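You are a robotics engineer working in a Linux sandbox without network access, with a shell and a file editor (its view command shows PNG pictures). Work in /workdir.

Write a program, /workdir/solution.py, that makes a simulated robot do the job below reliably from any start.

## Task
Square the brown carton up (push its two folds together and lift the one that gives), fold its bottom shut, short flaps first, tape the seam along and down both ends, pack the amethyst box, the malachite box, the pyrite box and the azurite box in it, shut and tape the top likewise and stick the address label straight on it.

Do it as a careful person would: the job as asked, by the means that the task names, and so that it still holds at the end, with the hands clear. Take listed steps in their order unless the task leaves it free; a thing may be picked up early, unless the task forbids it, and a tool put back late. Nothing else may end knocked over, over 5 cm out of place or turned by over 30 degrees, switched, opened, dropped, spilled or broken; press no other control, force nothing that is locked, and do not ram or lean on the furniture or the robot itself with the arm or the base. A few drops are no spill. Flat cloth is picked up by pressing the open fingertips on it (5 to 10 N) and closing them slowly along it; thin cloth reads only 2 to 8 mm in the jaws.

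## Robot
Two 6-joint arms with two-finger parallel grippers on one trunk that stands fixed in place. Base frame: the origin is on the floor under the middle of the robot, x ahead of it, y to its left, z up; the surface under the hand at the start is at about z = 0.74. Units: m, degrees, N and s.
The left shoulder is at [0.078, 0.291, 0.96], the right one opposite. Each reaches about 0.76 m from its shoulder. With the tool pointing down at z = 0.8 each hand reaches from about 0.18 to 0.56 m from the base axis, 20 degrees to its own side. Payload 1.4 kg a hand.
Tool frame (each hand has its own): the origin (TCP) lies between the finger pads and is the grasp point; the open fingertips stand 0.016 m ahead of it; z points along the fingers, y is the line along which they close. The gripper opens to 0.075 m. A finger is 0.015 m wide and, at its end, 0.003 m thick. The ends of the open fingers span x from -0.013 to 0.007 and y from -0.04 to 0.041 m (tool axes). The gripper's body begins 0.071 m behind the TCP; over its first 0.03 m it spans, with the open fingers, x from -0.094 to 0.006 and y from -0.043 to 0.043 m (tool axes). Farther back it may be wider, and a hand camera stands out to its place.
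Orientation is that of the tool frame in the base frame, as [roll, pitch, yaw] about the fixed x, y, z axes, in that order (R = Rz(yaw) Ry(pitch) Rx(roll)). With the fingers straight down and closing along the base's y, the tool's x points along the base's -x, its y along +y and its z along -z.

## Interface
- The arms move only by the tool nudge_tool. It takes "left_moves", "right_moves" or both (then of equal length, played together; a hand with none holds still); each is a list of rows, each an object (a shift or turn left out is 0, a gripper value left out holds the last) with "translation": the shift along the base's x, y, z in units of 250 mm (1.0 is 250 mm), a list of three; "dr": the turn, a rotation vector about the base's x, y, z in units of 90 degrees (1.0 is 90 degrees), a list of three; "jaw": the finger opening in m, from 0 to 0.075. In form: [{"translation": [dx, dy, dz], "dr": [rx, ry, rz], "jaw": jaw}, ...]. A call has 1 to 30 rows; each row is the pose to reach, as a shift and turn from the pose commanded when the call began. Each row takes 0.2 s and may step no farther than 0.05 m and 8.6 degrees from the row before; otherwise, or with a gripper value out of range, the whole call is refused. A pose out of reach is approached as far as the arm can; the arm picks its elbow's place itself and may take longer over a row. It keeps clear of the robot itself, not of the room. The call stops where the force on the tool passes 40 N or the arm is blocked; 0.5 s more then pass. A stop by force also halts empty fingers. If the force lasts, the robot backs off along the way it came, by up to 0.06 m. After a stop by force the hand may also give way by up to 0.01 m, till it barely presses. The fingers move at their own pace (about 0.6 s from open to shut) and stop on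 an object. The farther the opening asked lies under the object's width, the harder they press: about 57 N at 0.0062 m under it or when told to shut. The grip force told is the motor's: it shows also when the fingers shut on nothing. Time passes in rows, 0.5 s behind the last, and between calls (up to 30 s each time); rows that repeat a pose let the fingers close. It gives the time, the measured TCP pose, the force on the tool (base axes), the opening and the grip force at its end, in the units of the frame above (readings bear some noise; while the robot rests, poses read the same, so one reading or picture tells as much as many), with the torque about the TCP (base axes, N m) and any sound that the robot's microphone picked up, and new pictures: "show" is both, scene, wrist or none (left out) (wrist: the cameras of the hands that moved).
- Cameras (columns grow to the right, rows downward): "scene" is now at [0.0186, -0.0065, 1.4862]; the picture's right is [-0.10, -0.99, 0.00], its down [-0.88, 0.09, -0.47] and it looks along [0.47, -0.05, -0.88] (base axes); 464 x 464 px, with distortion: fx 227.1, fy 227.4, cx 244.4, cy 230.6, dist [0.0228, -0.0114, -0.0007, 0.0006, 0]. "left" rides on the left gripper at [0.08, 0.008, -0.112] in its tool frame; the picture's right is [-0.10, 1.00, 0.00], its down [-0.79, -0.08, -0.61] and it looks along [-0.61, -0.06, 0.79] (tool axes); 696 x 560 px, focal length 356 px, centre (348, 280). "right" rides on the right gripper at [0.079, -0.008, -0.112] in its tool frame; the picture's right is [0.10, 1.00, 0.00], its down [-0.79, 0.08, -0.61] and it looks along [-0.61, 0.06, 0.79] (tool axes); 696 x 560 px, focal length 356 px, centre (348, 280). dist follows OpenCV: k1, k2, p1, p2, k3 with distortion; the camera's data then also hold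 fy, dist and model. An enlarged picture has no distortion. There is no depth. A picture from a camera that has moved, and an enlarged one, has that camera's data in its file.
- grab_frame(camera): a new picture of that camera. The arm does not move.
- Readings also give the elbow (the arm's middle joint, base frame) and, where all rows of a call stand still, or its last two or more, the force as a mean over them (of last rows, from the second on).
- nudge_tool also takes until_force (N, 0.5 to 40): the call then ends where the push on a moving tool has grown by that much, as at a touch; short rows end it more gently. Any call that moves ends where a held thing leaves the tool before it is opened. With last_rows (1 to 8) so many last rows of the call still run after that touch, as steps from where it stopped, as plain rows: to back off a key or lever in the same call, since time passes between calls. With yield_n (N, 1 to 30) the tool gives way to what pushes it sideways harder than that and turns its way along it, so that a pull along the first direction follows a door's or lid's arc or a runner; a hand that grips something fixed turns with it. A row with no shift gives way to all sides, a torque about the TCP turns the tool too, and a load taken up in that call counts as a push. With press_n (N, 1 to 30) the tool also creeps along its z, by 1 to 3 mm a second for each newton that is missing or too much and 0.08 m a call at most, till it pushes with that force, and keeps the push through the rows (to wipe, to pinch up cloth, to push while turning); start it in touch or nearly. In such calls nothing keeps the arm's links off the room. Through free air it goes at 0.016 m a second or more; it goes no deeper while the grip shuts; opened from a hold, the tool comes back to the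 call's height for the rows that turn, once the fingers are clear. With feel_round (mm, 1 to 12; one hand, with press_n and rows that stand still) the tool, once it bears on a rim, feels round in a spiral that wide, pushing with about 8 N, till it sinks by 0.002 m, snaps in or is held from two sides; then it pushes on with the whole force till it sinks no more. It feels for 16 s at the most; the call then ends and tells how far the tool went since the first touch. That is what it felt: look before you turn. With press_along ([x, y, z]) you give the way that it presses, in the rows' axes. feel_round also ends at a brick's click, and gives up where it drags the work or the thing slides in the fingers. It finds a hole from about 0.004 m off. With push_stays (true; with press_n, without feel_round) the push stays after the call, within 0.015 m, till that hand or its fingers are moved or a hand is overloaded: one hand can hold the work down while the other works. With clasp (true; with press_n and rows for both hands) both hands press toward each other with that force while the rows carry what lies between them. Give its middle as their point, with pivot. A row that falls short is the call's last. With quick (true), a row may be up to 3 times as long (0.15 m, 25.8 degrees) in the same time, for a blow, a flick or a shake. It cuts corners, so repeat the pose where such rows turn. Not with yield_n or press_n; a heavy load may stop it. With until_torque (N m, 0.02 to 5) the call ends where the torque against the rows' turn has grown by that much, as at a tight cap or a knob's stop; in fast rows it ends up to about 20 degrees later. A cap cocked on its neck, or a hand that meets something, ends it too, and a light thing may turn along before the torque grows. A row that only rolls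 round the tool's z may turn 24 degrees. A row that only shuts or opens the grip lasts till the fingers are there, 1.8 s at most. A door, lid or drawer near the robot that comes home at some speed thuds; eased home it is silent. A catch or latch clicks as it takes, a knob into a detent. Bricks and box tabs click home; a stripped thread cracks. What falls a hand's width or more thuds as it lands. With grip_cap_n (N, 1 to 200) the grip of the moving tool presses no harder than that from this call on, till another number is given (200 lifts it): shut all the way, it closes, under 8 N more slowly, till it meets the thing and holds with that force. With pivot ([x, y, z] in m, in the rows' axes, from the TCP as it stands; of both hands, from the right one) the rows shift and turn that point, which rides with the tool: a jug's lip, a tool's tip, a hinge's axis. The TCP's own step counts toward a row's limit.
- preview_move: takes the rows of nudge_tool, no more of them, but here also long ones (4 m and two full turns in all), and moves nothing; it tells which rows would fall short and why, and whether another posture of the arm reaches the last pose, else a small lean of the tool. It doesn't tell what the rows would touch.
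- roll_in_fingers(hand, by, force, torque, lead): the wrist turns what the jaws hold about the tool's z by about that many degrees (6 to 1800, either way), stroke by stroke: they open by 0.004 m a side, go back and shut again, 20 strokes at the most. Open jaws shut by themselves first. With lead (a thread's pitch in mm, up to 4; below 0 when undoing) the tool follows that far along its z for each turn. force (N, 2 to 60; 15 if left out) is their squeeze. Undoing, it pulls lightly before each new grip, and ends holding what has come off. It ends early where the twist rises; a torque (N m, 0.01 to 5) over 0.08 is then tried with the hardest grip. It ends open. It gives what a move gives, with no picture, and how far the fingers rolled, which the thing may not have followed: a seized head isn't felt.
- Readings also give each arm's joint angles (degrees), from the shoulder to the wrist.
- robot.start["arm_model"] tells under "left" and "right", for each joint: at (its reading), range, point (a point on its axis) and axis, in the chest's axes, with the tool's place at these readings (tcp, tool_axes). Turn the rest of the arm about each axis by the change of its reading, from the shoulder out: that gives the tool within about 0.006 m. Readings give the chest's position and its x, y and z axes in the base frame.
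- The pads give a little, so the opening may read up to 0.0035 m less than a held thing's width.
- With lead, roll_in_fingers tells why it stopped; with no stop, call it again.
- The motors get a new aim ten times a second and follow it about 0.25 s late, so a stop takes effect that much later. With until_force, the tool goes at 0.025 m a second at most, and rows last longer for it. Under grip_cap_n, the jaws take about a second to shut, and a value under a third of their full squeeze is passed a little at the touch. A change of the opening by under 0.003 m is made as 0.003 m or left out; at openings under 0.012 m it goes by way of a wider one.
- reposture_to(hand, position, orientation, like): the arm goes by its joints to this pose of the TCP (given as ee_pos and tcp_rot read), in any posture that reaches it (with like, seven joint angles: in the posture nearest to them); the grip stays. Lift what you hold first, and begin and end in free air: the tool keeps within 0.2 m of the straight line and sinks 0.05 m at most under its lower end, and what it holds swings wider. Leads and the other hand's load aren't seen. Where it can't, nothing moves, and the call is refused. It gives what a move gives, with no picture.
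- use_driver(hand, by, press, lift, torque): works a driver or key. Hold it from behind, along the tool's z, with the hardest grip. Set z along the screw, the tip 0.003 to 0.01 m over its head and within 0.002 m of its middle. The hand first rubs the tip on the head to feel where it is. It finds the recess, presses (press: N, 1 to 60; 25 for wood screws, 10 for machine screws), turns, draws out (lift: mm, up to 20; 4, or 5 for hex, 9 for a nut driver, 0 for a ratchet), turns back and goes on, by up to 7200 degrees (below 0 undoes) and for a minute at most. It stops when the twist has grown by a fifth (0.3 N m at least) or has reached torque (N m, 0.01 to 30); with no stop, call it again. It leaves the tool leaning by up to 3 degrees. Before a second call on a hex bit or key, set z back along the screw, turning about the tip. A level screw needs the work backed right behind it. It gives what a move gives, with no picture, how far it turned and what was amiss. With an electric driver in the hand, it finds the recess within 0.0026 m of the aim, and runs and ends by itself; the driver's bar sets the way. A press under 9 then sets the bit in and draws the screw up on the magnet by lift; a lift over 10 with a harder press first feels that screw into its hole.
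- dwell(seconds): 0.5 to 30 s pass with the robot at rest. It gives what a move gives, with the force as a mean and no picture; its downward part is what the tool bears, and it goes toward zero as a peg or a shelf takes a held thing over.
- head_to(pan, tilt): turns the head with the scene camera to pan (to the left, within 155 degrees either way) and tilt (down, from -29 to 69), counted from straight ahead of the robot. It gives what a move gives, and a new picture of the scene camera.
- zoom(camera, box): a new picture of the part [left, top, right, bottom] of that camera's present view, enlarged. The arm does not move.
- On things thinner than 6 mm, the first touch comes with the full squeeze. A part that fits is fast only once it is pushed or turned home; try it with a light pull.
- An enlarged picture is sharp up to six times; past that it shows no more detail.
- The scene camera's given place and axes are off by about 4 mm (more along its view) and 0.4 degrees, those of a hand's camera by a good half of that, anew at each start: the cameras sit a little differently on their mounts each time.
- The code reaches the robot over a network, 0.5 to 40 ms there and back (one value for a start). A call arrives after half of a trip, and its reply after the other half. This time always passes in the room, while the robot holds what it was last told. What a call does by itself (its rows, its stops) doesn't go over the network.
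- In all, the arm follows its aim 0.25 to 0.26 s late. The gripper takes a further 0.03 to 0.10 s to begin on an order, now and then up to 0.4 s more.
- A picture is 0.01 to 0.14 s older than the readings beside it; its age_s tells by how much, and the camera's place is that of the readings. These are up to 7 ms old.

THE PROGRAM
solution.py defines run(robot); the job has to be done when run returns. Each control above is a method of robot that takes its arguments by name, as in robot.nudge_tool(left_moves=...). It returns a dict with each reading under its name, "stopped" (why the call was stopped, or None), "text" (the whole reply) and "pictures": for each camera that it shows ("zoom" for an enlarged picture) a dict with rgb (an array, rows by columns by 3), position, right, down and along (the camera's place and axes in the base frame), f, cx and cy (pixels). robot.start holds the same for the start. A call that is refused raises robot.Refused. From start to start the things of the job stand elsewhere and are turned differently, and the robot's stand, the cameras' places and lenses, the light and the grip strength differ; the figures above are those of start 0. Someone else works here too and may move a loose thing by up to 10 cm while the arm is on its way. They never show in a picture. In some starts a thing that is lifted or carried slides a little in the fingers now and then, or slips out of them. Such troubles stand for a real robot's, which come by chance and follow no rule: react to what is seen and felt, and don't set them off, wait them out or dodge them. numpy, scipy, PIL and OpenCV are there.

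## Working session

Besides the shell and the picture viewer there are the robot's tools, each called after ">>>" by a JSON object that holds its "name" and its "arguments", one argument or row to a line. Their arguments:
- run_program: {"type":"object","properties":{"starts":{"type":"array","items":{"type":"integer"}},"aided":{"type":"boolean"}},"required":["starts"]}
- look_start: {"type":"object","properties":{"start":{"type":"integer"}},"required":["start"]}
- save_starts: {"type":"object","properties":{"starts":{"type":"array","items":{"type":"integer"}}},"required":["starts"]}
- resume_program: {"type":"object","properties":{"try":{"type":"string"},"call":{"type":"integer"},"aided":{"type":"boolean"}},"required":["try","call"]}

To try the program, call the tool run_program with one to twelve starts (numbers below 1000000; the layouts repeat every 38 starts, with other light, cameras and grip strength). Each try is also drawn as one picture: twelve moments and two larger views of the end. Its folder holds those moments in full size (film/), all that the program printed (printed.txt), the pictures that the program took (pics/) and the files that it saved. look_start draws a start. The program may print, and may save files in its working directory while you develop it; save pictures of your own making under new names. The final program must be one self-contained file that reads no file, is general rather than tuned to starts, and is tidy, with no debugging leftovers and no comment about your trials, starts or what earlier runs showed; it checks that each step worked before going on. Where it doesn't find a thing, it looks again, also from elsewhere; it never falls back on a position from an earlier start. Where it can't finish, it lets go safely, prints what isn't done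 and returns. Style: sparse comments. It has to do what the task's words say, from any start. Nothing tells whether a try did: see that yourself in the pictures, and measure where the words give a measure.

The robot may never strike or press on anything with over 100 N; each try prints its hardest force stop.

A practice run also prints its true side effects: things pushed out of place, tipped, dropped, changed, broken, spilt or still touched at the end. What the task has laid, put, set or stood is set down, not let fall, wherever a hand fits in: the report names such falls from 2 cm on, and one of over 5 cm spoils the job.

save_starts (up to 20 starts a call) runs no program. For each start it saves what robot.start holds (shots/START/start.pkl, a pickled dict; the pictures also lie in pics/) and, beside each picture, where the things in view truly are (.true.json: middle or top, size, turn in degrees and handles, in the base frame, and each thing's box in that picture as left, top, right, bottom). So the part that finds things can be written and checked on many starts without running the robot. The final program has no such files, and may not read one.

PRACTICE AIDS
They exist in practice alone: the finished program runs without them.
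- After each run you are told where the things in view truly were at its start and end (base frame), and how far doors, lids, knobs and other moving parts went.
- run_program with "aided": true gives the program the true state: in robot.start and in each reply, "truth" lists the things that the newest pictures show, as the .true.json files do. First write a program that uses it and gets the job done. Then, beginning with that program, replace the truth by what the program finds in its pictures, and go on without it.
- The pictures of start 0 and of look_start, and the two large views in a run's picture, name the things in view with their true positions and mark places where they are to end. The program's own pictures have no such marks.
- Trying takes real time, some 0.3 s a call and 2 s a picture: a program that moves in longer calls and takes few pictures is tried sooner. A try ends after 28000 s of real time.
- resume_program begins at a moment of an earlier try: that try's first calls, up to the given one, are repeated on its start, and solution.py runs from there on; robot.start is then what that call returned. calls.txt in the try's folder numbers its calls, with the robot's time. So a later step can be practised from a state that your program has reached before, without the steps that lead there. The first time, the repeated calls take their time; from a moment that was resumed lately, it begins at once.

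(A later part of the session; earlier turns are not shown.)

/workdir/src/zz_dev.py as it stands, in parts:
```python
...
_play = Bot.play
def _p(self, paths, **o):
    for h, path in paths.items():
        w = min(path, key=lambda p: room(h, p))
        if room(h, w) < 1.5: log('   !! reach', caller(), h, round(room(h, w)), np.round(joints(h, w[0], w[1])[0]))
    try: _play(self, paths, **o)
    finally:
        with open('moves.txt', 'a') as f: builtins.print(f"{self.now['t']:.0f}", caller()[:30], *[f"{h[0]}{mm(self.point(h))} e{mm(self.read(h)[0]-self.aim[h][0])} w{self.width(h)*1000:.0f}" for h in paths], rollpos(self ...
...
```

```bash
cd /workdir && sed -i 's/^def _p(self, paths, \*\*o):/def _p(self, paths, slack=1.0, **o):/; s/try: _play(self, paths, \*\*o)/try: _play(self, paths, slack, **o)/' src/zz_dev.py && cat src/e_job.py src/f_open.py
```

```text
# --------------------------------------------------------------------- job

BOXES = ('amethyst', 'malachite', 'pyrite', 'azurite')
HEAD = (-10, 58)


class Job:
    """What is known of the things, and the ways to look at them."""

    def __init__(self, robot):
        self.robot, self.bot = robot, Bot(robot)
        self.camera = self.carton = self.label = self.gun = self.gun_home = self.gun_grip = self.spot = None
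        self.boxes, self.packed, self.held_box = {}, [], None
        self.others, self.label_state, self.label_side, self.label_flip = [], 'on its feeder', 0, 1
        self.table_from = 0.0
        self.attempt = 0

    def blocks(self, *but):
        things = [self.carton, self.label, self.gun, *self.boxes.values()]
        return [k for thing in things if thing is not None and thing not in but for k in thing.blocks()]

    def travel(self, goal, *but, pace=0.04):
        self.bot.travel(goal, self.blocks(*but), pace)

    def park(self, *hands):
        self.travel({h: (*links(h, PARK)[4:], None) for h in hands or HANDS})

    def turn_head(self, pan, tilt):
        self.camera = Picture(self.bot.note(self.robot.head_to(pan=pan, tilt=tilt))['pictures']['scene'])

    def shade(self):
        middles, radii = [], []
        for h in HANDS:
            pose = self.bot.read(h)
            shoulder, elbow = links(h, joints(h, *pose)[0])[:2]
            hand = self.bot.balls(h, pose)
            middles += [hand[0], np.linspace(shoulder, elbow, 7), np.linspace(elbow, hand[0][-7], 4)]
            radii += [hand[1] + 0.005, np.full(7, 0.062), np.linspace(0.075, 0.045, 4)]
        return np.vstack(middles), np.concatenate(radii)

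    def look(self, P, span):
        """An enlarged picture by the head's camera of so many metres round a point."""
        half = int(np.clip(self.camera.scale(P) * span / 2, 39, 230))
        u, v = (int(np.clip(c, half, 464 - half)) for c in self.camera.pixel(P))
        reply = self.bot.note(self.robot.zoom(camera='scene', box=[u - half, v - half, u + half, v + half]))
        return Picture(reply['pictures']['zoom'], self.shade())

    def look_from(self, hand):
        data = dict(self.bot.note(self.robot.grab_frame(camera=hand))['pictures'][hand])
        data['position'] = vec(*data['position']) - self.bot.offset[hand]
        fingers = np.vstack([hand_balls(self.bot.width(hand))[7:], *self.bot.load[hand]])
        p, R = self.bot.read(hand)
        return Picture(data, (p - self.bot.offset[hand] + fingers[:, :3] @ R.T, fingers[:, 3]))

    def views(self):
        """Pictures of the table by the head's camera, then with the head turned, then by the hands' of what is hidden from it."""
        yield [self.look((x, y, TABLE), 0.6) for x, y in ((0.46, 0.22), (0.45, -0.15), (0.47, -0.5))]
        pics = []
        for pan in (15, -35):
            self.turn_head(pan, 52)
            pics += [self.look((x, y, TABLE), 0.6) for x, y in ((0.3, 0.35), (0.6, 0.2), (0.6, -0.3), (0.3, -0.3))]
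        self.turn_head(*HEAD)
        yield pics
        if self.spot is not None:
            behind = self.carton.centre + vec(0.15, 0.05, 0), self.carton.centre + vec(0.15, -0.1, 0), self.label.centre + vec(0.13, 0.03, 0)
            inside = [stow_pose(self.bot, PACKING_GRIPS[0], self.carton, 1, *OVER_CARTON)] if self.carton.is_open else []
            for goal in inside + [self.vantage(level(P, 0.77)) for P in behind]:
                self.travel(goal)
                pics = [self.look_from(hand) for hand in goal]
                self.park(*goal)
                yield pics

    def vantage(self, P):
        """The goal from which a hand's camera has the best view of a place."""
        blocks, rated = self.blocks() + [TABLE_TOP], []
        for hand, yaw, lean, side, far in itertools.product(HANDS, range(-120, 121, 20), (-15, 0, 15), (-40, -20, 0, 20, 40), (0.27, 0.33)):
            R = down(yaw, lean, side)
            eye = P - R @ vec(-0.61, 0, 0.79) * far
            pose = self.bot.pose(hand, eye, R, 0.075, vec(0.08, 0, -0.112))
            safe = min(room(hand, pose), 1000 * gap(*self.bot.balls(hand, pose), blocks) - 25, 6)
            rated.append((safe + 100 * min(0.02, gap(np.linspace(P, eye, 12)[1:], 0, blocks)) + 10 * (eye[2] - P[2]) / far, {hand: pose}))
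        return max(rated, key=lambda r: r[0])[1]

    def search(self, finders, may_miss=()):
        """Runs each finder on the views till it has its thing."""
        found = {}
        for pics in self.views():
            found.update({name: finder(pics) for name, finder in finders.items() if found.get(name) is None})
            missing = [name for name, thing in found.items() if thing is None and name not in may_miss]
            if not missing:
                return found
        raise Trouble('not found: ' + ', '.join(missing))

    def find(self, name, finder, last, span):
        """Looks for a thing where it was, then with the arms out of the way, then all over the table."""
        thing = finder([self.look(level(last.centre, 0.77), span)])
        if thing is None:
            self.park()
            thing = finder([self.look(level(last.centre, 0.77), span + 0.2)]) or self.search({name: finder})[name]
        return thing

    def see_carton(self, *others, **state):
        """Finds the carton as it should be, or else as one of the other guesses; gives the picture."""
        guess = replace(self.carton, **state)
        pic = self.look(level(guess.centre, 0.85), 0.42)
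        carton, score = fit_carton(pic, guess, False)
        if score < (0.5 if others else 0.4):
            wide = self.look(level(guess.centre, 0.85), 0.56)
            other, better = max((fit_carton(wide, each, True) for each in (guess, *others)), key=lambda t: t[1])
            if better > score + 0.03 * (other.stance == carton.stance and not carton.differs(other, 0.01, 5)):
                pic, carton, score = wide, other, better
        if score < 0.33:
            raise Trouble('the carton is not as expected')
        self.carton, self.others = carton, []
        return pic

    def expect(self, carton, *others):
        self.carton, self.others = carton, [self.carton, *others]

    def recognise(self):
        """Finds the carton after a step that may have gone otherwise."""
        if self.carton.flaps[NEAR] > 0 and self.carton.stance != 'lying':
            self.others += [replace(self.carton, flaps=flaps) for flaps in (AJAR, SHUT) if flaps != self.carton.flaps]
        self.see_carton(*self.others)

    def boxes_stay(self):
        """Whether the boxes on the table still lie where they did, as far as they can be seen."""
        if not self.boxes:
            return True
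        pic = self.look(level(np.mean([box.centre for box in self.boxes.values()], axis=0), 0.77), 0.6)
        return all(shows_box(pic, name, box, self.carton.blocks() + self.label.blocks()) for name, box in self.boxes.items())

    def look_round(self):
        """With the arms out of the way, finds all that lies on the table, and which boxes are in the open carton."""
        self.park()
        is_open = self.carton is not None and self.carton.is_open
        pic = self.see_carton() if is_open else None
        may_miss = self.packed + [name for name in BOXES if is_open and lies_inside(pic, self.carton, name)]
        finders = {name: functools.partial(find_box, name=name) for name in BOXES if is_open or name not in self.packed}
        found = self.search({**finders, 'tape gun': find_gun, **({'label': find_label} if self.label_state == 'on its feeder' else {})}, may_miss)
        self.boxes = {name: found[name] for name in finders
                      if found[name] is not None and not (is_open and distance(found[name].centre, self.carton) < 0)}
        self.packed = [name for name in BOXES if name not in self.boxes]
        self.gun, self.label = found['tape gun'], found.get('label', self.label)
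        if self.carton is None:
            self.carton = self.search({'carton': find_flat})['carton']
        if self.carton.stance == 'flat':
            self.carton = self.find('carton', find_flat, self.carton, 0.6)

    def hover(self, goal, height):
        """Brings the hands over a goal that depends on the carton, and looks till both agree."""
        for _ in range(3):
            before = self.carton
            self.travel({h: raised(pose, height) for h, pose in goal().items()})
            self.bot.settle(*goal())
            self.see_carton()
            if not before.differs(self.carton, 0.02, 10):
                return
        raise Trouble('the carton does not stay put')


def survey(job):
    job.bot.travel({h: (*links(h, PARK)[4:], None) for h in HANDS}, [block((0.55, 0, TABLE), (0.7, 1.4, 0.2), 0)])
    job.turn_head(*HEAD)
    job.look_round()
    job.gun_home, job.label_side = job.gun, -1 if job.carton.turned else 1
    nearest = min(thing.centre[0] for thing in (job.carton, *job.boxes.values()))
    job.table_from = find_table_edge(job.look((0.28, 0.03, TABLE), 0.65), min(nearest - 0.01, 0.38))
    job.spot = work_spot(job)


def calibrate(job):
    """Shows the fingertips to the head's camera, which tells how its view lies to each arm's readings."""
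    bot, offsets = job.bot, {h: [] for h in HANDS}
    for x, y in ((0.0, 0.05), (0.03, 0.09), (-0.02, 0.07), (0.04, 0.04)):
        job.travel({h: bot.pose(h, job.spot + vec(x, y * s - 0.03, 0.815), down(0, 0, -35 * s), 0) for h, s in SIDE.items()})
        bot.settle(*HANDS)
        pic = job.look((bot.point('left') + bot.point('right')) / 2, 0.3)
        for h in HANDS:
            seen = find_tip(pic, bot.point(h), bot.read(h)[1])
            if seen is not None:
                offsets[h].append(level(bot.point(h) - seen))
        if all(len(found) >= 2 for found in offsets.values()):
            break
    if not all(offsets.values()):
        raise Trouble('the fingertips are not to be seen')
    bot.offset = {h: bot.offset[h] + np.median(found, axis=0) for h, found in offsets.items()}


def distance(P, thing):
    return gap(level(P, TABLE + 0.006)[None], 0, [(c, half + UP, R) for c, half, R in thing.blocks()])


def work_spot(job):
    """Where the carton can stand and turn, within reach of both arms and with few boxes in the way."""
    def cost(P):
        return (sum(distance(P, box) < 0.15 for box in job.boxes.values()) + 5 * abs(P[0] - 0.37) + 2 * abs(P[1] + 0.07)
                + 100 * max(0, apart(P, (0.06, 0.3)) - 0.52) + 300 * max(0, job.table_from + 0.085 - P[0])
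                + 300 * max(0, 0.16 - distance(P, job.label)) + 100 * max(0, 0.15 - distance(P, job.gun)))
    return min((vec(x, y, 0) for x in np.arange(0.34, 0.475, 0.01) for y in np.arange(-0.17, 0.005, 0.01)), key=cost)


# ------------------------------------------------------ opening the carton

class Folds:
    """Fingertips at both folds of the flat carton.

    It only gives to a push between its two layers. At the fold that stays, closed tips on the table meet that
    height; at the other, the hand leans with its fingers a little apart, one on the table and one at the fold.
    """
    JAW = 0.012

    def __init__(self, bot, carton, along, lean=26):
        self.bot, self.carton, self.along, self.lean = bot, carton, along, lean
        self.stay, self.lift = ('right', 'left') if carton.turned else ('left', 'right')
        self.side = SIDE[self.stay]
        self.across = carton.right * self.side
        self.foot = carton.place((along, 0, TABLE)) - self.across * 0.175
        self.at = {self.stay: vec(-0.003, -0.003 * self.side, 0.016), self.lift: vec(-0.003, (self.JAW / 2 + 0.003) * self.side, 0.016)}
        self.floor = {self.stay: 0.003, self.lift: 0.008}

    def points(self, angle, out=0.0):
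        fold = self.foot + self.across * (0.21 + 0.14 * cos(angle) + out) + UP * 0.14 * sin(angle)
        return {self.stay: self.foot - self.across * out + UP * self.floor[self.stay], self.lift: fold + UP * self.floor[self.lift]}

    def pose(self, hand, P, side, force):
        return self.bot.pose(hand, P, down(self.carton.yaw, 0, -side * SIDE[hand]), self.JAW * (hand == self.lift), self.at[hand], force)

    def goal(self, angle, force=0.0, out=0.0, up=0.0, bear=0.0):
        P = self.points(angle, out)
        push = unit(P[self.stay] - P[self.lift]) * force - UP * bear * 0.6 * (angle == 0)
        return {self.stay: self.pose(self.stay, P[self.stay] + UP * up, np.interp(angle, (30, 80), (26, 34)), self.across * force - UP * bear),
                self.lift: self.pose(self.lift, P[self.lift] + UP * up, self.lean, push)}

    def corner(self, angle, force, up=0.0):
        """The lifting hand alone, bearing down on its fold once that is past square."""
        push = -(UP + self.across * 0.35 * (angle < 125)) * force
        return {self.lift: self.pose(self.lift, self.points(angle)[self.lift] + UP * up, np.interp(angle, (92, 125), (self.lean, 12)), push)}

    def span(self):
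        return np.linalg.norm(self.bot.point('left', self.at['left']) - self.bot.point('right', self.at['right']))

    def reach(self):
        return least_room(self.goal(0, out=0.02, up=0.04), self.goal(0, 8, bear=5), self.goal(6, 21, bear=5), self.goal(92, 4),
                          self.goal(92, out=0.025, up=0.02), self.corner(120, 6), self.corner(138, 6))


def between(a, b, t):
    return replace(a, centre=a.centre + (b.centre - a.centre) * t, yaw=a.yaw + (b.yaw - a.yaw) * t)


def opened(flat):
    return replace(flat, centre=flat.centre + flat.right * (0.07 if flat.turned else -0.07), stance='lying')


def plan_folds(job):
    """Where the flat is best opened, and the balls that fill the room which this takes."""
    bot, flat, stand = job.bot, job.carton, gun_stand(job)
    side = -1 if flat.turned else 1
    ideal = job.spot + vec(0.02, -0.03 - 0.07 * side, 0)
    rim = dots(rectangle(0.118, 0.177, TABLE + 0.005), 0.025)[0]
    leaning = np.array([(x, (0.18 + d) * side, TABLE + d) for x in np.linspace(-0.118, 0.118, 9) for d in (0.015, 0.033, 0.055, 0.075)])

    def rate(there, along):
        folds = Folds(bot, there, along)
        clasp = Clasp(opened(there).middle, there.yaw, -22 if there.centre[0] < 0.36 else -10).goal(bot, out=0.025, up=0.03)
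        card = np.vstack([between(flat, there, t).place(rim) for t in (0.35, 0.7, 1)] + [there.place(leaning)])
        middles, radii = bot.sweep(folds.goal(0, out=0.02))
        balls = np.vstack([middles, card]), np.r_[radii, np.full(len(card), -0.006)]
        reach = min(folds.reach(), least_room(clasp) + 4)
        label, gun, aside = (300 * max(0, 0.016 - gap(*balls, thing.blocks())) for thing in (job.label, job.gun, stand))
        cost = (sum(gap(*balls, box.blocks()) < 0.012 for box in job.boxes.values())
                + label + min(gun, 1.2 + aside) + 0.3 * max(0, 10 - reach) + max(0, 4 - reach)
                + 100 * max(0, job.table_from + 0.07 - min(there.centre[0], folds.foot[0] + 0.045))
                + 4 * apart(there.centre, ideal) + 0.01 * abs(there.yaw) + 3 * abs(along) + 0.4 * (there is not flat)
                + 12 * max(0, 0.36 - there.centre[0]))
        return cost, folds, balls
    places = [flat] + [replace(flat, centre=ideal + vec(x, y, 0), yaw=yaw) for x in np.arange(-0.08, 0.061, 0.02)
                       for y in np.arange(-0.1, 0.101, 0.02) for yaw in (-12, 0, 12)]
    return min((rate(there, along) for there in places for along in (-0.035, 0)), key=lambda r: r[0])[1:]


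def on_flat(bot, flat, force=np.zeros(3), up=0.0):
    """Closed fingertips on top of the flat carton."""
    goal = {}
    for h, s in SIDE.items():
        P = flat.place((-0.03, 0.075 * s, TABLE + 0.013 + up))
        more = np.clip((apart(P, (0.06, 0.3 * s)) - 0.45) * 8, 0, 1)
        lean = np.interp(P[0], (0.29, 0.38), (-12, 8)) + 12 * more
        goal[h] = bot.pose(h, P, down(0, lean, -(22 + 6 * more) * s), 0, vec(0, 0, 0.016), force)
    return goal


def slide_flat(job, there):
    bot, flat = job.bot, job.carton
    job.travel(on_flat(bot, flat, up=0.03))
    bot.settle(*HANDS)
    press = -UP * 4
    drag = press + (there.centre - flat.centre) / max(apart(there.centre, flat.centre), 0.02) * 3.5
    bot.go(on_flat(bot, flat), on_flat(bot, flat, press), step=0.008)
    bot.go(*[on_flat(bot, between(flat, there, t), drag) for t in np.linspace(0, 1, 5)], step=0.01)
    bot.go(on_flat(bot, there, press / 2), on_flat(bot, there), on_flat(bot, there, up=0.04), step=0.01)
    job.carton = there


def come_to_folds(job):
    """Makes room, slides the flat to its place and brings the hands over its folds."""
    for _ in range(5):
        folds, balls = plan_folds(job)
        if gap(*balls, job.gun.blocks()) < min(0.012, gap(*balls, gun_stand(job).blocks()) - 0.004):
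            move_gun(job, gun_stand(job))
            job.look_round()
        if clear_boxes(job, balls):
            continue
        for _ in range(3):
            if job.carton.differs(folds.carton, 0.009, 4):
                slide_flat(job, folds.carton)
            job.travel(folds.goal(0, out=0.02, up=0.06))
            job.bot.settle(*HANDS)
            job.carton, score = fit(job.look(level(job.carton.centre, 0.76), 0.55), job.carton, 0.04, 10)
            if score < 0.42 or not job.carton.differs(folds.carton, 0.011, 5):
                break
        if score >= 0.42 and job.boxes_stay():
            return Folds(job.bot, job.carton, folds.along, (26, 24, 28, 22, 27)[job.attempt % 5])
        job.look_round()
    raise Trouble('there is no room to open the carton')


def push_open(job):
    bot, folds = job.bot, come_to_folds(job)
    stay, lift = folds.stay, folds.lift

    def give_up(why, *angles):
        bot.go(*[folds.goal(a, 6, bear=2) for a in angles], folds.goal(0), folds.goal(0, out=0.015), step=0.012)
        raise Trouble(why)
    bot.go(folds.goal(0, out=0.02, up=0.012), hold=1)
    bot.go(folds.goal(0, out=0.02, up=-0.008), step=0.007)
    felt = {h: bot.point(h, folds.at[h])[2] - TABLE for h in HANDS}
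    if any(felt[h] > folds.floor[h] + 0.007 + 0.002 * job.attempt for h in HANDS):
        raise Trouble('something lies under the fingers')
    folds.floor = felt
    bot.go(folds.goal(0, 2, bear=2.5), folds.goal(0, 5, bear=3), folds.goal(0, 8, bear=5), step=0.008)
    flat = folds.span()
    for angle, force, bear in ((5, 14, 5), (6, 20 + min(job.attempt, 3), 5), (16, 17, 4), (30, 12, 3), (45, 8, 2)):
        if folds.span() < 0.312 - 0.0005 * angle:
            give_up('a finger slipped off its fold')
        bot.go(folds.goal(angle, force, bear=bear), step=0.012, turn=4)
    if flat - folds.span() < 0.012:
        give_up('the carton did not open', 30, 15, 0)
    bot.go(*[folds.goal(angle, force, bear=2) for angle, force in ((60, 6), (75, 5), (92, 4))], step=0.012, turn=4)
    job.expect(opened(job.carton))

    # Leaned well past square for a while, the creases spring back to square.
    corner = folds.corner
    bot.go(corner(94, 9), step=0.01, hold=2)
    bot.go({stay: folds.goal(92, out=0.012)[stay]}, {stay: folds.goal(92, out=0.025, up=0.05)[stay]})
    job.park(stay)
    bot.go(corner(105, 8), corner(120, 6), corner(132, 6), corner(138, 6), step=0.012)
    bot.wait(10)
    bot.go(corner(125, 3), corner(110, 0, 0.002), corner(95, 0, 0.004), corner(85, 0, 0.008), corner(80, 0, 0.05), step=0.012)


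def square_up(job):
    if job.carton.stance == 'flat':
        push_open(job)
    job.park()
    job.see_carton()


@dataclass(frozen=True, eq=False)
class Clasp:
    """Closed fingertips on both end walls.

    pitch turns the hands about the line between them. The right one is set off by askew and the left one
    against it, so that their push shears the carton.
    """
    point: np.ndarray
    yaw: float
    pitch: float = 0.0
    askew: tuple = (0, 0, 0)

    def goal(self, bot, force=0.0, out=0.0, up=0.0, bear=0.0):
        goal, turn = {}, rot(UP, self.yaw)
        for h, s in SIDE.items():
            P = self.point + turn @ (EY * (LENGTH / 2 + 0.0025 + out) - self.askew) * s + UP * up
            goal[h] = bot.pose(h, P, turn @ rot(EY, self.pitch) @ down(0, 0, -32 * s), 0, vec(0, -0.003 * s, 0.015),
                               turn @ EY * -s * force + UP * bear)
        return goal

    def reach(self, bot):
        return least_room(self.goal(bot, out=0.035, up=0.03), self.goal(bot, out=0.025), self.goal(bot, 3.5))


def best_pitch(bot, *cartons):
    return max((-14, -6, -22, 2, 10), key=lambda pitch: min(8, *(Clasp(each.middle, each.yaw, pitch).reach(bot) for each in cartons)))


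def take_by_ends(job, grip, force, **how):
    """Clasps the carton at a point that is counted from its middle."""
    def clasp():
        return Clasp(job.carton.middle + rot(UP, job.carton.yaw) @ grip, job.carton.yaw, **how)
    bot = job.bot
    job.hover(lambda: clasp().goal(bot, out=0.025), 0.03)
    bot.go(clasp().goal(bot, out=0.02))
    bot.settle(*HANDS)
    bot.go(clasp().goal(bot), clasp().goal(bot, force), step=0.008)
    return clasp()


def let_go(bot, clasp):
    bot.go(clasp.goal(bot), clasp.goal(bot, out=0.025), step=0.01)
    bot.go(clasp.goal(bot, out=0.035, up=0.03))


def slide(job, moved, askew=(0, 0, 0)):
    pitch = best_pitch(job.bot, job.carton, moved)
    take_by_ends(job, np.zeros(3), 3, pitch=pitch, askew=askew)
    job.expect(moved)
    there = Clasp(moved.middle, moved.yaw, pitch, askew)
    job.bot.go(there.goal(job.bot, 3), step=0.01, turn=3)
    let_go(job.bot, there)
    job.see_carton()


@dataclass(frozen=True, eq=False)
class Raising:
    """The left hand, come aslant, on the upper flap at the near end of the lying carton, which it stands up there."""
    lying: Carton
    there: Carton
    aslant: float
    LEAD = 25

    def goal(self, bot, angle, up=0.0, back=0.0, jaw=None):
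        """Up to the hand's own lead the carton rises on its edge; from there on it hangs free."""
        corner = vec(self.there.middle[2] - TABLE, 0, -(WIDTH + CARD) / 2)
        t = max(0, (angle - self.LEAD) / (90 - self.LEAD))
        tipped = self.lying.middle + rot(UP, self.lying.yaw) @ (corner - rot(EY, min(angle, self.LEAD)) @ corner)
        middle = level(tipped + (self.there.middle - tipped) * t, TABLE - (rot(EY, angle) @ corner)[2] + 0.02 + up)
        turn = rot(UP, self.lying.yaw * (1 - t))
        R = turn @ rot(EY, max(angle, self.LEAD)) @ frame(heading(self.aslant), UP)
        return {'left': bot.pose('left', middle + turn @ rot(EY, angle) @ vec(-0.088, 0.025, WIDTH / 2) - R[:, 2] * back, R, jaw)}

    def reach(self, bot):
        return least_room(self.goal(bot, 0, 0, 0.075, 0.07), self.goal(bot, 0, -0.012, 0, 0.07), self.goal(bot, 92, 0.016))


def best_raising(job, lying, stance):
    there = replace(lying, centre=job.spot, yaw=0, skew=0, stance=stance, flaps=UNFOLDED if stance == 'upright' else lying.flaps)
    return max((Raising(lying, there, aslant) for aslant in (-45, -51, -57)), key=lambda raising: min(raising.reach(job.bot), 12))


def lying_place(job):
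    """Where the carton can lie clear of the other things, and be stood up again."""
    rim, others = dots(rectangle(0.118, 0.108, LABEL_Z) + rectangle(0.118, 0.108, 0.76), 0.02)[0], job.blocks(job.carton)

    def cost(lying):
        return (0.5 * max(0, 3 - best_raising(job, lying, 'bottom up').reach(job.bot)) + 20 * apart(lying.centre, job.spot + EX * 0.025)
                + 300 * max(0, 0.015 - gap(lying.place(rim), 0, others)) + 300 * max(0, job.table_from + 0.135 - lying.centre[0]))
    return min((replace(job.carton, centre=job.spot + vec(x, y, 0), yaw=0, skew=0, stance='lying')
                for x in (0.015, 0.025, 0.035, 0.045, 0.055) for y in (0, -0.02, -0.04, -0.06)), key=cost)


def lay_down(job):
    """Tips the standing carton ahead on to its far wall.

    The wrists turn just as fast as it rises on its edge, so it is all one whether it turns with them or swings between
    the fingertips.
    """
    bot, force, there = job.bot, 3.5, replace(lying_place(job), turned=False)
    grip = vec(-0.028, 0, -0.007 if job.carton.flaps[NEAR] > 45 else 0.004)
    end = there.middle + rot(EY, 90) @ grip
    edge = level(there.middle - EX * (WALL / 2 + FLAP), TABLE)

    def arc(angle):
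        return edge + rot(EY, angle - 90) @ (end - edge)

    def utmost(point, yaw, pitches):
        fine = [p for p in pitches if least_room(Clasp(point, yaw, p).goal(bot, out=0.03, up=0.03)) > 4]
        return fine[0] if fine else pitches[-1]
    first = utmost(job.carton.middle + rot(UP, job.carton.yaw) @ grip, job.carton.yaw, np.arange(-39, -10, 3))
    turn = min(57, utmost(end, 0, np.arange(21, 0, -3)) - first)
    start = take_by_ends(job, grip, force, pitch=first)
    # With its heavy end swinging under, the shut carton may go all the way round.
    job.expect(there, *[replace(there, stance='upright', flaps=UNFOLDED)] * (there.flaps[NEAR] > 45))
    rise = [Clasp(level(start.point + (arc(46) - start.point) * t, arc(min(turn * t, 42))[2] + 0.01), start.yaw * (1 - t), first + turn * t)
            for t in np.linspace(0, 1, 9)[1:]]
    bot.go(*[clasp.goal(bot, force, bear=0.25) for clasp in rise], step=0.008, turn=4)
    roll = [Clasp(P, 0, first + turn) for P in (arc(46), arc(58), arc(72) - UP * 0.003, end + UP * 0.018, end - vec(0.025, 0, 0.003))]
    for clasp in roll:
        bot.go(clasp.goal(bot, force, bear=-0.5), step=0.008)
    let_go(bot, roll[-1])
    job.recognise()
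    if job.carton.stance == 'bottom up':
        raise Trouble('the carton did not tip over')


def raise_up(job, stance):
    """Stands the lying carton on its far end."""
    bot, lead = job.bot, Raising.LEAD
    if best_raising(job, job.carton, stance).reach(bot) < 2 and job.carton.differs(lying_place(job), 0.012, 6):
        slide(job, lying_place(job))
        job.park('right')
    raising = best_raising(job, job.carton, stance)
    job.hover(lambda: replace(raising, lying=job.carton).goal(bot, 0, 0, 0.075, 0.07), 0)
    hold = functools.partial(replace(raising, lying=job.carton).goal, bot)
    bot.go(hold(0, -0.008, 0.05))
    bot.settle('left')
    bot.go(hold(0, -0.012), step=0.012)
    bot.grip('left', 0, rows=7, grip_cap_n=9)
    job.expect(raising.there)
    bot.go(hold(lead / 3), hold(lead * 2 / 3), hold(lead), step=0.008)
    if not 0.0005 < bot.grip('left', 0, grip_cap_n=30) < 0.008:
        raise Trouble('the flap is not in the fingers')
    for angles in ((lead, 40, 50), (60, 70), (80,)):
        bot.go(*[hold(a, 0.016) for a in angles], step=0.01, turn=4)
    bot.go(hold(92, 0.006), hold(90, -0.018), step=0.006, turn=4, hold=1)
    bot.go(hold(90, -0.018, jaw=0.03), hold=3)
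    bot.go(hold(90, -0.012, 0.065), step=0.012)
    job.recognise()
    if job.carton.stance == 'lying':
        raise Trouble('the carton does not stand')


def stand_up(job):
    """A carton that lay with its bottom away from the robot needs two more quarter turns."""
    while job.carton.stance == 'lying' or job.carton.turned:
        if job.carton.stance == 'lying':
            raise_up(job, 'bottom up')
        else:
            lay_down(job)
    straighten(job)


def turn_upright(job):
    if job.carton.stance == 'bottom up':
        straighten(job)
        lay_down(job)
    if job.carton.stance == 'lying':
        raise_up(job, 'upright')


def straighten(job, yaw=0.0, within=7.0):
    """Slides the standing carton back to the work spot, and square, where it has drifted."""
    for _ in range(3):
        skew = job.carton.skew
        if not job.carton.differs(Thing(job.spot, yaw), 0.018, within) and -5 < skew < 12:
            return
        askew = EX * (0.018 if skew < -3 else 0.005 * (job.carton.stance == 'bottom up' and skew < 6))
        slide(job, replace(job.carton, centre=job.spot, yaw=yaw, skew=0), askew)


def cheeks(bot, M, yaw, force=0.0, out=0.0):
    """Closed fingertips on both long walls, for any yaw from 0 to -180."""
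    def through(*values):
        return np.interp(-yaw, (0, 90, 180), values)
    more = max(0, M[0] - 0.39) * 250
    axes = {'left': down(through(0, -10, 0), through(22, 18, 25 + more), through(-33, -35, -47)),
            'right': down(0, through(5 + more, 10, 22), 33)}
    return {h: bot.pose(h, M - heading(yaw) * SIDE[h] * (WIDTH / 2 + 0.008 + out) - UP * 0.018, axes[h], 0,
                        force=heading(yaw) * SIDE[h] * force) for h in HANDS}


def turn_round(job):
    """Turns the shut carton till its taped end is on the left."""
    bot = job.bot

    def taped_yaw():
        pic = job.see_carton()
        return job.carton.yaw - 180 * (not seam_is_taped(pic, job.carton, (0.07, 0.09)))
    if job.attempt and wrap(taped_yaw() + 90) < -50:
        return straighten(job)
    yaw = wrap(taped_yaw() + 90) - 90 if job.attempt else job.carton.yaw
    job.hover(lambda: cheeks(bot, job.carton.at(), yaw + wrap(job.carton.yaw - yaw, 180), out=0.025), 0.045)
    M, yaw = job.carton.at(), yaw + wrap(job.carton.yaw - yaw, 180)
    there = level(job.spot, M[2])
    bot.go(cheeks(bot, M, yaw, out=0.025))
    bot.settle(*HANDS)
    job.carton = replace(job.carton, yaw=90)
    job.expect(replace(job.carton, centre=job.spot, yaw=2))
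    bot.go(cheeks(bot, M, yaw), cheeks(bot, M, yaw, 3), step=0.012)
    bot.go(*[cheeks(bot, M + (there - M) * t, yaw + (-196 - yaw) * t, 3) for t in np.linspace(0, 1, 30)[1:]], turn=7)
    free = cheeks(bot, there, -196, out=0.02)
    bot.go(free, {h: raised(pose, 0.045) for h, pose in free.items()}, step=0.015)
    job.park()
    job.recognise()
    if abs(wrap(taped_yaw() + 180)) > 40:
        raise Trouble('the carton did not turn round')
    straighten(job)
```

```bash
cd /workdir && cat src/h_boxes.py; for s in 29 30; do echo "### $s"; cut -c1-200 runs/095_start$s/log.txt | head -50; done
```

```text
# ------------------------------------------------------------------- boxes

GRIP_AT = vec(-0.006, 0, 0.008)
BOX_TOP = TABLE + BOX[2]
PACKING_YAW = 30


@dataclass(frozen=True)
class Grip:
    """A way to take a box; turn is counted from fingers that close across its width."""
    hand: str
    turn: float
    lean: float
    side: float = 0.0
    depth: float = 0.006

    @property
    def span(self):
        return BOX[1] if self.turn % 180 == 0 else BOX[0]

    def pose(self, bot, box, back=0.0, jaw=None, force=None):
        R = down(box.yaw + self.turn, self.lean, self.side)
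        return bot.pose(self.hand, box.place(UP * (BOX_TOP - self.depth)) - unit(R[:, 2] - UP) * back, R, jaw, GRIP_AT, force)

    def margin(self, bot, box, blocks):
        """Above 0 where the hand can reach the box so and keeps clear of the blocks."""
        goals = [{self.hand: self.pose(bot, box, back, min(self.span + 0.022, 0.075))} for back in (0, 0.055)]
        reach = least_room(*goals)
        return reach - 100 if reach < 0 else min(reach - 5, 1000 * gap(*bot.sweep(*goals), blocks) - 6)

    def merit(self, bot, box, blocks):
        return min(self.margin(bot, box, blocks), 4) - abs(self.lean) / 15 - abs(self.side) / 4 - (self.hand == 'right') - (self.span > 0.05)


PACKING_GRIPS = [Grip('left', turn, lean) for turn in (0, 180) for lean in (0, 8, -8)]
OTHER_GRIPS = [Grip(hand, turn, lean, side, 0.014 - abs(side) / 5000) for hand in HANDS for turn in (0, 180, 90, -90)
               for lean in (0, 15, -15, 30, -30, 42) for side in (0, 10, -10, 20, -20)]


def take_box(job, name, grips):
    """Lifts a box, with the hand's own camera for the last of the way; gives the grip."""
    bot = job.bot
    for _ in range(4):
        box = job.boxes[name]
        grip = max(grips, key=lambda g: g.merit(bot, box, job.blocks(box)))
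        hand, jaw = grip.hand, min(grip.span + 0.022, 0.075)
        if grip.margin(bot, box, job.blocks(box)) < -12:
            raise Trouble(f'the {name} box cannot be reached')
        job.park(*(h for h in HANDS if h != hand))
        job.travel({hand: grip.pose(bot, box, 0.055 + grip.depth - 0.006, jaw)})
        bot.settle(hand)
        pic = job.look_from(hand)
        seen, score = fit(pic, box, 0.022, 12, 0.012)
        if score > 0.55 and shows_box(pic, name, seen):
            break
        job.boxes[name] = find_box([pic], name)
        if job.boxes[name] is None or not box.differs(job.boxes[name], 0.01, 8):
            job.boxes[name] = box
            job.look_round()
        if name not in job.boxes:
            raise Trouble(f'the {name} box is gone from the table')
    else:
        raise Trouble(f'the {name} box does not stay put')
    print('   take', name, grip, round(score, 2), mm(seen.centre - box.centre))
    bot.go({hand: grip.pose(bot, seen, 0.022 + grip.depth, jaw)})
    bot.settle(hand)
    bot.go({hand: grip.pose(bot, seen, 0, jaw)}, step=0.01)
    bot.settle(hand)
    if abs(bot.grip(hand, 0, rows=7, grip_cap_n=14) - grip.span) > 0.007:
        bot.grip(hand, jaw)
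        raise Trouble(f'the {name} box is not in the fingers')
    R = grip.pose(bot, seen)[1]
    corners = np.array([(x, y, grip.depth - z) for x in (-0.02, 0.02) for y in (-0.011, 0.011) for z in (0.019, 0.009)])
    bot.load[hand] = (np.column_stack([corners @ rot(UP, seen.yaw).T @ R + GRIP_AT, np.full(8, 0.014)]),)
    del job.boxes[name]
    job.held_box = seen, grip
    bot.go({hand: grip.pose(bot, seen, 0.055)}, step=0.012)
    return grip


def check_held(job, grip):
    if abs(job.bot.width(grip.hand) - grip.span) > 0.007:
        job.bot.load[grip.hand] = ()
        raise Trouble('a box slipped from the fingers')


def plan_move(job, name, balls):
    """A place for a box where it is out of the way and easy to take, and a grip that brings it there."""
    bot, box = job.bot, job.boxes[name]
    near, crowded = job.blocks(box), job.blocks(box) + room_for_work(job)
    pic = job.look((0.4, 0.2, TABLE), 0.7)
    plain = cv2.blur(((np.abs(pic.light) < 0.55) & (np.abs(pic.yellow - 0.35) < 0.2)).astype(np.float32), (3, 3))
    patch = np.array([(x, y, TABLE) for x in np.linspace(-0.04, 0.04, 7) for y in np.linspace(-0.04, 0.04, 7)])

    def cost(trial):
        nearest = min(distance(trial.centre, other) for other in (job.label, job.gun, *job.boxes.values()) if other is not box)
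        if trial.centre[0] < job.table_from + 0.05 or nearest < 0.055 or distance(trial.centre, job.carton) < 0.04:
            return np.inf
        seen = trial.place(patch)[pic.shows(trial.place(patch), job.blocks())]
        return (apart(trial.centre, (0.36, 0.2)) + 2 * max(0, 0.085 - nearest) + in_the_way(job, trial, balls, crowded, 0.008)
                + (1 - pic.sample(plain, seen).mean() if len(seen) > 20 else 0.2))
    places = [Box(vec(x, y, 0), yaw) for x in np.arange(0.22, 0.55, 0.025) for y in np.arange(-0.05, 0.43, 0.025) for yaw in (0, -45)]
    places = sorted(((cost(trial), trial) for trial in places), key=lambda rated: rated[0])
    plans = []
    for grip in sorted(OTHER_GRIPS, key=lambda g: -g.merit(bot, box, near))[:8]:
        fits = ((price, there) for price, trial in places if price < np.inf
                for there in (trial, replace(trial, yaw=trial.yaw + 180)) if grip.margin(bot, there, near) > 0)
        price, there = next(fits, (np.inf, None))
        plans.append((price - 0.05 * grip.merit(bot, box, near), there, grip))
    price, there, grip = min(plans, key=lambda plan: plan[0])
    if there is None:
        raise Trouble(f'there is no free place for the {name} box')
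    return there, grip


def room_for_work(job):
    return Carton(job.spot, PACKING_YAW, 'upright').blocks()


def in_the_way(job, box, balls, blocks, spare=0.0):
    return (gap(*balls, box.blocks()) < 0.012 + spare or distance(job.spot, box) < 0.145 + spare
            or max(grip.margin(job.bot, box, blocks) for grip in PACKING_GRIPS) < spare * 400)


def put_box(job, there, grip):
    bot, hand = job.bot, grip.hand
    job.travel({hand: grip.pose(bot, there, 0.055)}, pace=0.025)
    check_held(job, grip)
    bot.go({hand: grip.pose(bot, there, 0.012)}, {hand: grip.pose(bot, there, 0, force=-UP * 3)}, step=0.008)
    bot.load[hand] = ()
    bot.grip(hand, min(grip.span + 0.02, 0.075))
    bot.go({hand: grip.pose(bot, there, 0.06)}, step=0.015)


def clear_boxes(job, balls=(np.zeros((1, 3)), 0.0)):
    """Moves the boxes that lie in the way, or where they could not be taken for packing; tells whether there were any."""
    moved = False
    for name in sorted(job.boxes, key=lambda n: apart(job.boxes[n].centre, (0.06, 0.3))):
        if in_the_way(job, job.boxes[name], balls, job.label.blocks() + room_for_work(job)):
            job.park()
            there, grip = plan_move(job, name, balls)
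            put_box(job, there, take_box(job, name, [grip]))
            job.boxes[name], moved = there, True
    if moved:
        job.look_round()
    return moved


# Row, and how far to the right a box goes down and is let go: the second of a row slides up to the first.
# So all keep to the middle, where the short flaps don't reach.
SLOTS = ((-1, 0.022, 0.022), (-1, -0.046, -0.028), (1, 0.022, 0.022), (1, -0.046, -0.028))
OVER_CARTON = (-0.015, 0.012, 0.96)


def stow_pose(bot, grip, carton, row, right, outward, height):
    """The left hand with its camera outside the nearer long wall, leaning only as far as its reach asks."""
    P = carton.at(right, outward * row, height - carton.hinge)
    for side in range(0, 29, 2):
        pose = bot.pose('left', P, rot(carton.ahead, -side) @ down(carton.yaw - 90 * (1 + row), grip.lean), None, GRIP_AT)
        if room('left', pose) > 6:
            break
    return {'left': pose}


def stow(job, grip, row, first, last):
    bot = job.bot
    rest = BOX_TOP - grip.depth + 0.008

    def path(carton, *points):
        return [stow_pose(bot, grip, carton, row, *point) for point in points]

    def rise(carton, right):
        bot.go(*path(carton, (right, 0.037, 0.81), (right, 0.035, 0.85), (right / 2, 0.022, 0.895), OVER_CARTON), step=0.015)
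    for _ in range(3):
        job.travel(path(job.carton, OVER_CARTON)[0], pace=0.025)
        bot.settle('left')
        check_held(job, grip)
        seen, score = fit_rim(job.look_from('left'), job.carton)
        print('   stow', round(score, 2), mm(rot(UP, -seen.yaw) @ (seen.centre - job.carton.centre)), round(seen.yaw - job.carton.yaw))
        if score > 0.28:
            bot.go(*path(seen, (first / 2, 0.012, 0.925), (first, 0.022, 0.895), (first, 0.036, 0.855)), step=0.015)
            bot.settle('left')
            bot.go(*path(seen, (first, 0.038, 0.82), (first, 0.037, rest + 0.013)), step=0.008, hold=1)
            print('   at', mm(rot(UP, -seen.yaw) @ (bot.point('left', GRIP_AT) - seen.centre)))
            if bot.point('left', GRIP_AT)[2] - seen.centre[2] < rest + 0.026:
                break
            rise(seen, first)
        job.park('left')
        job.see_carton()
    else:
        raise Trouble('a box does not go into the carton')
    bot.go(*path(seen, (last, 0.036, rest + 0.013), (last, 0.036, rest - 0.003)), step=0.006)
    print('   at', mm(rot(UP, -seen.yaw) @ (bot.point('left', GRIP_AT) - seen.centre)))
    check_held(job, grip)
    bot.load['left'] = ()
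    bot.grip('left', BOX[1] + 0.007, rows=5)
    rise(seen, last)
    return job.look_from('left'), seen


def pack(job):
    straighten(job, PACKING_YAW)
    job.look_round()
    for _ in range(10):
        if not job.boxes:
            return
        margins = {name: max(grip.margin(job.bot, box, job.blocks(box)) for grip in PACKING_GRIPS) for name, box in job.boxes.items()}
        name = max(margins, key=margins.get)
        if margins[name] < -3 and clear_boxes(job):
            continue
        close = stow(job, take_box(job, name, PACKING_GRIPS), *SLOTS[len(job.packed)])
        print('   in', inside(job.bot))
        if lies_inside(*close, name):
            job.packed.append(name)
        job.look_round()
    raise Trouble('a box does not stay in the carton')
### 29
== 0 survey t=0.0
  cam [3 -2] flat [335 -230] -8 False spot [350 -130] edge 0.2 gun [455 -535] 18
== 1 calibrate t=5.3
  offsets [8 3 0] [2 3 0]
== 2 square_up t=14.8
   take amethyst Grip(hand='left', turn=0, lean=0, side=0, depth=0.014) 0.85 [-7 2 -2]
   take pyrite Grip(hand='right', turn=0, lean=15, side=0, depth=0.014) 0.83 [4 -10 -5]
  178 see square_up ly[362 -92] y5 s-8 sc0.58 err  y-85 t0 W? B?/-0/?/0 T?/?/?/?
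== 3 stand_up t=178.1
  185 see hover<raise_up<stand_up ly[363 -94] y6 s-8 sc0.58 err[-0 -1] C[366 -94 814] y-84 t0 W96 B0/-0/0/0 T-2/?/?/0
  212 see recognise<raise_up<stand_u bo[381 -99] y-8 s5 sc0.25 err[-9 -19] C[393 -82 918] y-98 t75 W87 B0/-0/0/1 T5/?/?/-0
  212 see recognise<raise_up<stand_u bo[429 -81] y-10 s-8 sc0.38 err[39 -1] C[393 -82 918] y-98 t75 W87 B0/-0/0/1 T5/?/?/-0
  212 see recognise<raise_up<stand_u ly[485 -122] y-9 s-8 sc0.35 err[95 -42] C[393 -82 918] y-98 t75 W87 B0/-0/0/1 T5/?/?/-0
  224 see hover<take_by_ends<slide<s bo[393 -115] y3 s-3 sc0.28 err[-90 -61] C[486 -55 861] y-36 t86 W48 B0/1/0/-59 T-74/?/?/-86
  224 see hover<take_by_ends<slide<s bo[550 -18] y16 s-11 sc0.28 err[68 36] C[486 -55 861] y-36 t86 W48 B0/1/0/-59 T-74/?/?/-86
  TROUBLE: the carton is not as expected
  246 see recognise<recover bo[395 -133] y-1 s-8 sc0.21 err  y-34 t79 W? B?/?/?/? T?/?/?/?
  246 see recognise<recover bo[526 -29] y-52 s16 sc0.25 err  y-34 t79 W? B?/?/?/? T?/?/?/?
  TROUBLE: the carton is not as expected
  258 see recognise<recover bo[396 -134] y1 s-8 sc0.21 err  y-34 t79 W? B?/?/?/? T?/?/?/?
  258 see recognise<recover bo[394 -120] y-3 s5 sc0.23 err  y-34 t79 W? B?/?/?/? T?/?/?/?
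  TROUBLE: the carton is not as expected
  272 see recognise<recover bo[398 -120] y1 s0 sc0.20 err  y-34 t79 W? B?/?/?/? T?/?/?/?
  272 see recognise<recover bo[417 34] y29 s-13 sc0.25 err  y-34 t79 W? B?/?/?/? T?/?/?/?
  TROUBLE: the carton is not as expected
  285 see recognise<recover bo[394 -136] y-1 s-11 sc0.22 err  y-34 t79 W? B?/?/?/? T?/?/?/?
  285 see recognise<recover bo[423 36] y32 s-16 sc0.24 err  y-34 t79 W? B?/?/?/? T?/?/?/?
  TROUBLE: the carton is not as expected
FAILED Trouble('gave up')
 y-34 t79 W? B?/?/?/? T?/?/?/?
### 30
== 0 survey t=0.0
  cam [-1 4] flat [312 -180] 22 False spot [350 -100] edge 0.19 gun [409 -514] -8
== 1 calibrate t=5.3
  offsets [1 11 0] [-2 7 0]
== 2 square_up t=14.1
   take amethyst Grip(hand='left', turn=-90, lean=-15, side=0, depth=0.014) 0.89 [0 2 -2]
   take pyrite Grip(hand='right', turn=180, lean=-15, side=0, depth=0.014) 0.83 [-7 3 -7]
  TROUBLE: a move ended early: stopped in row 1 (right hand): the force on the tool passed its limit at 130 N (the readings are from after the stop); the commanded pose is now the measured one
  TROUBLE: not found: pyrite
  TROUBLE: not found: pyrite
  TROUBLE: not found: pyrite
  TROUBLE: not found: pyrite
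FAILED Trouble('gave up')
C[312 -175 746] y-68 t0 W? B0/?/0/0 T?/?/?/0
```

```bash
cd /workdir && tail -22 runs/095_start30/moves.txt | cut -c1-170 | head -12; grep -n "take_box" runs/095_start30/moves.txt | tail -8 | cut -c1-170; echo; grep -n "raise_up" runs/095_start29/moves.txt | cut -c1-190; ls runs/095_start29 runs/095_start29/film
```

```text
202 draw_back<try_to<let_go_safely l[141 465 976] e[0 -2 -5] w75  C[312 -175 746] y-68 t0 W? B0/?/0/0 T?/?/?/0 
203 draw_back<try_to<let_go_safely l[141 467 1018] e[1 -1 -3] w75  C[312 -175 746] y-68 t0 W? B0/?/0/0 T?/?/?/0 
204 draw_back<try_to<let_go_safely r[146 -493 930] e[-0 1 -3] w75  C[312 -175 746] y-68 t0 W? B0/?/0/0 T?/?/?/0 
205 draw_back<try_to<let_go_safely r[143 -487 979] e[0 1 -4] w75  C[312 -175 746] y-68 t0 W? B0/?/0/0 T?/?/?/? 
207 draw_back<try_to<let_go_safely r[142 -487 1019] e[-1 1 -3] w75  C[312 -175 746] y-68 t0 W? B?/?/0/0 T?/?/?/? 
208 travel<travel<park<try_to<let_ l[144 475 930] e[1 -0 -1] w75 r[145 -496 930] e[-0 -3 -1] w75  C[312 -175 746] y-68 t0 W? B0/?/0/0 T?/?/?/0 
209 settle<try_to<let_go_safely<re r[145 -492 929] e[-1 0 -1] w75  C[312 -175 746] y-68 t0 W? B0/?/0/0 T?/?/?/0 
209 travel<travel<park<look_round< l[144 475 930] e[1 -0 -1] w75 r[145 -492 929] e[-1 0 -1] w75  C[312 -175 746] y-68 t0 W? B0/?/0/0 T?/?/?/0 
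219 travel<travel<views<search<loo r[451 -73 878] e[-1 2 3] w75  C[312 -175 746] y-68 t0 W2 B0/?/0/0 T0/?/0/0 
223 travel<travel<park<views<searc r[145 -491 935] e[-1 2 4] w75  C[312 -175 746] y-68 t0 W? B0/?/0/0 T?/?/?/0 
226 travel<travel<views<search<loo r[472 -224 878] e[1 1 3] w75  C[312 -175 746] y-68 t0 W2 B0/?/0/0 T0/?/0/0 
230 travel<travel<park<views<searc r[146 -492 930] e[1 1 -1] w75  C[312 -175 746] y-68 t0 W? B0/?/0/0 T?/?/?/0 
22:65 travel<travel<park<take_box<cl l[139 474 930] e[-4 -1 -1] w75  C[312 -175 746] y-68 t0 W? B0/?/0/0 T?/?/?/0 
23:71 travel<travel<take_box<clear_b r[529 -55 814] e[1 -0 -3] w68  C[312 -175 746] y-68 t0 W2 B0/?/0/? T0/?/0/0 
24:71 settle<take_box<clear_boxes<co r[527 -55 814] e[-1 -0 -4] w68  C[312 -175 746] y-68 t0 W2 B0/?/0/? T0/?/0/0 
25:74 take_box<clear_boxes<come_to_f r[526 -55 789] e[2 -1 5] w68  C[312 -175 746] y-68 t0 W2 B?/?/0/? T0/-0/0/0 
26:75 settle<take_box<clear_boxes<co r[525 -56 782] e[1 -1 -1] w68  C[312 -175 746] y-68 t0 W2 B?/?/0/? T0/-0/0/0 
27:76 take_box<clear_boxes<come_to_f r[528 -55 777] e[1 3 30] w67  C[312 -175 746] y-68 t0 W2 B?/?/0/? T0/-0/0/0 
28:77 settle<take_box<clear_boxes<co r[528 -55 774] e[1 3 27] w67  C[312 -175 746] y-68 t0 W2 B?/?/0/? T0/-0/0/0 
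29:79 grip<take_box<clear_boxes<come r[536 -53 745] e[0 0 0] w46  C[312 -175 746] y-68 t0 W2 B?/?/0/? T0/-0/0/0 

68:184 travel<travel<hover<raise_up<s l[223 -22 928] e[-1 0 4] w71  C[366 -94 814] y-84 t0 W96 B0/-0/0/0 T-2/?/?/0 
69:185 settle<hover<raise_up<stand_up l[223 -22 924] e[-1 -0 -0] w71  C[366 -94 814] y-84 t0 W96 B0/-0/0/0 T-2/?/?/0 
70:187 raise_up<stand_up l[240 -40 909] e[-0 2 -1] w71  C[366 -94 814] y-84 t0 W96 B0/-0/0/0 T-2/?/?/0 
71:187 settle<raise_up<stand_up l[240 -43 911] e[-1 -1 1] w71  C[366 -94 814] y-84 t0 W96 B0/-0/0/0 T-2/?/?/0 
72:189 raise_up<stand_up l[271 -78 891] e[-2 -0 -2] w71  C[366 -94 814] y-84 t0 W96 B0/-0/0/0 T-2/?/?/0 
73:195 grip<raise_up<stand_up l[273 -79 892] e[-0 -1 -1] w6  C[368 -92 816] y-85 t3 W94 B0/-0/0/-9 T-2/?/?/0 
74:199 raise_up<stand_up l[347 -73 968] e[-6 -4 -11] w3  C[396 -86 870] y-85 t31 W92 B0/-0/0/8 T-0/?/?/0 
75:200 grip<raise_up<stand_up l[347 -73 968] e[-6 -4 -11] w3  C[396 -86 870] y-85 t31 W92 B0/-0/0/8 T-0/?/?/0 
76:203 raise_up<stand_up l[378 -78 1016] e[-3 2 -11] w3  C[396 -92 902] y-87 t46 W90 B0/-0/0/1 T0/?/?/0 
77:204 raise_up<stand_up l[403 -89 1019] e[-0 2 -1] w3  C[388 -101 903] y-90 t63 W86 B0/-0/0/-1 T-1/?/?/0 
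78:206 raise_up<stand_up l[420 -100 1018] e[6 -2 14] w3  C[394 -105 903] y-90 t67 W84 B0/-0/0/-3 T-2/?/?/0 
79:208 raise_up<stand_up l[436 -125 1003] e[14 -20 53] w3  C[400 -114 892] y-91 t73 W83 B0/-0/0/-2 T-2/?/?/-0 
80:210 raise_up<stand_up l[433 -129 1003] e[11 -23 53] w30  C[405 -115 897] y-91 t77 W83 B0/-0/0/0 T-3/?/?/-0 
81:212 raise_up<stand_up l[427 -66 1010] e[5 -11 14] w30  C[393 -82 918] y-98 t75 W87 B0/-0/0/1 T5/?/?/-0 
runs/095_start29:
calls.txt
ck_00.pkl
ck_01.pkl
ck_02.pkl
ck_03.pkl
film
film.png
log.txt
looks
moves.txt
pics
printed.txt
solution.py

runs/095_start29/film:
00_0s.png
01_31s.png
02_46s.png
03_66s.png
04_85s.png
05_117s.png
06_131s.png
07_154s.png
08_195s.png
09_236s.png
10_263s.png
11_298s.png
```

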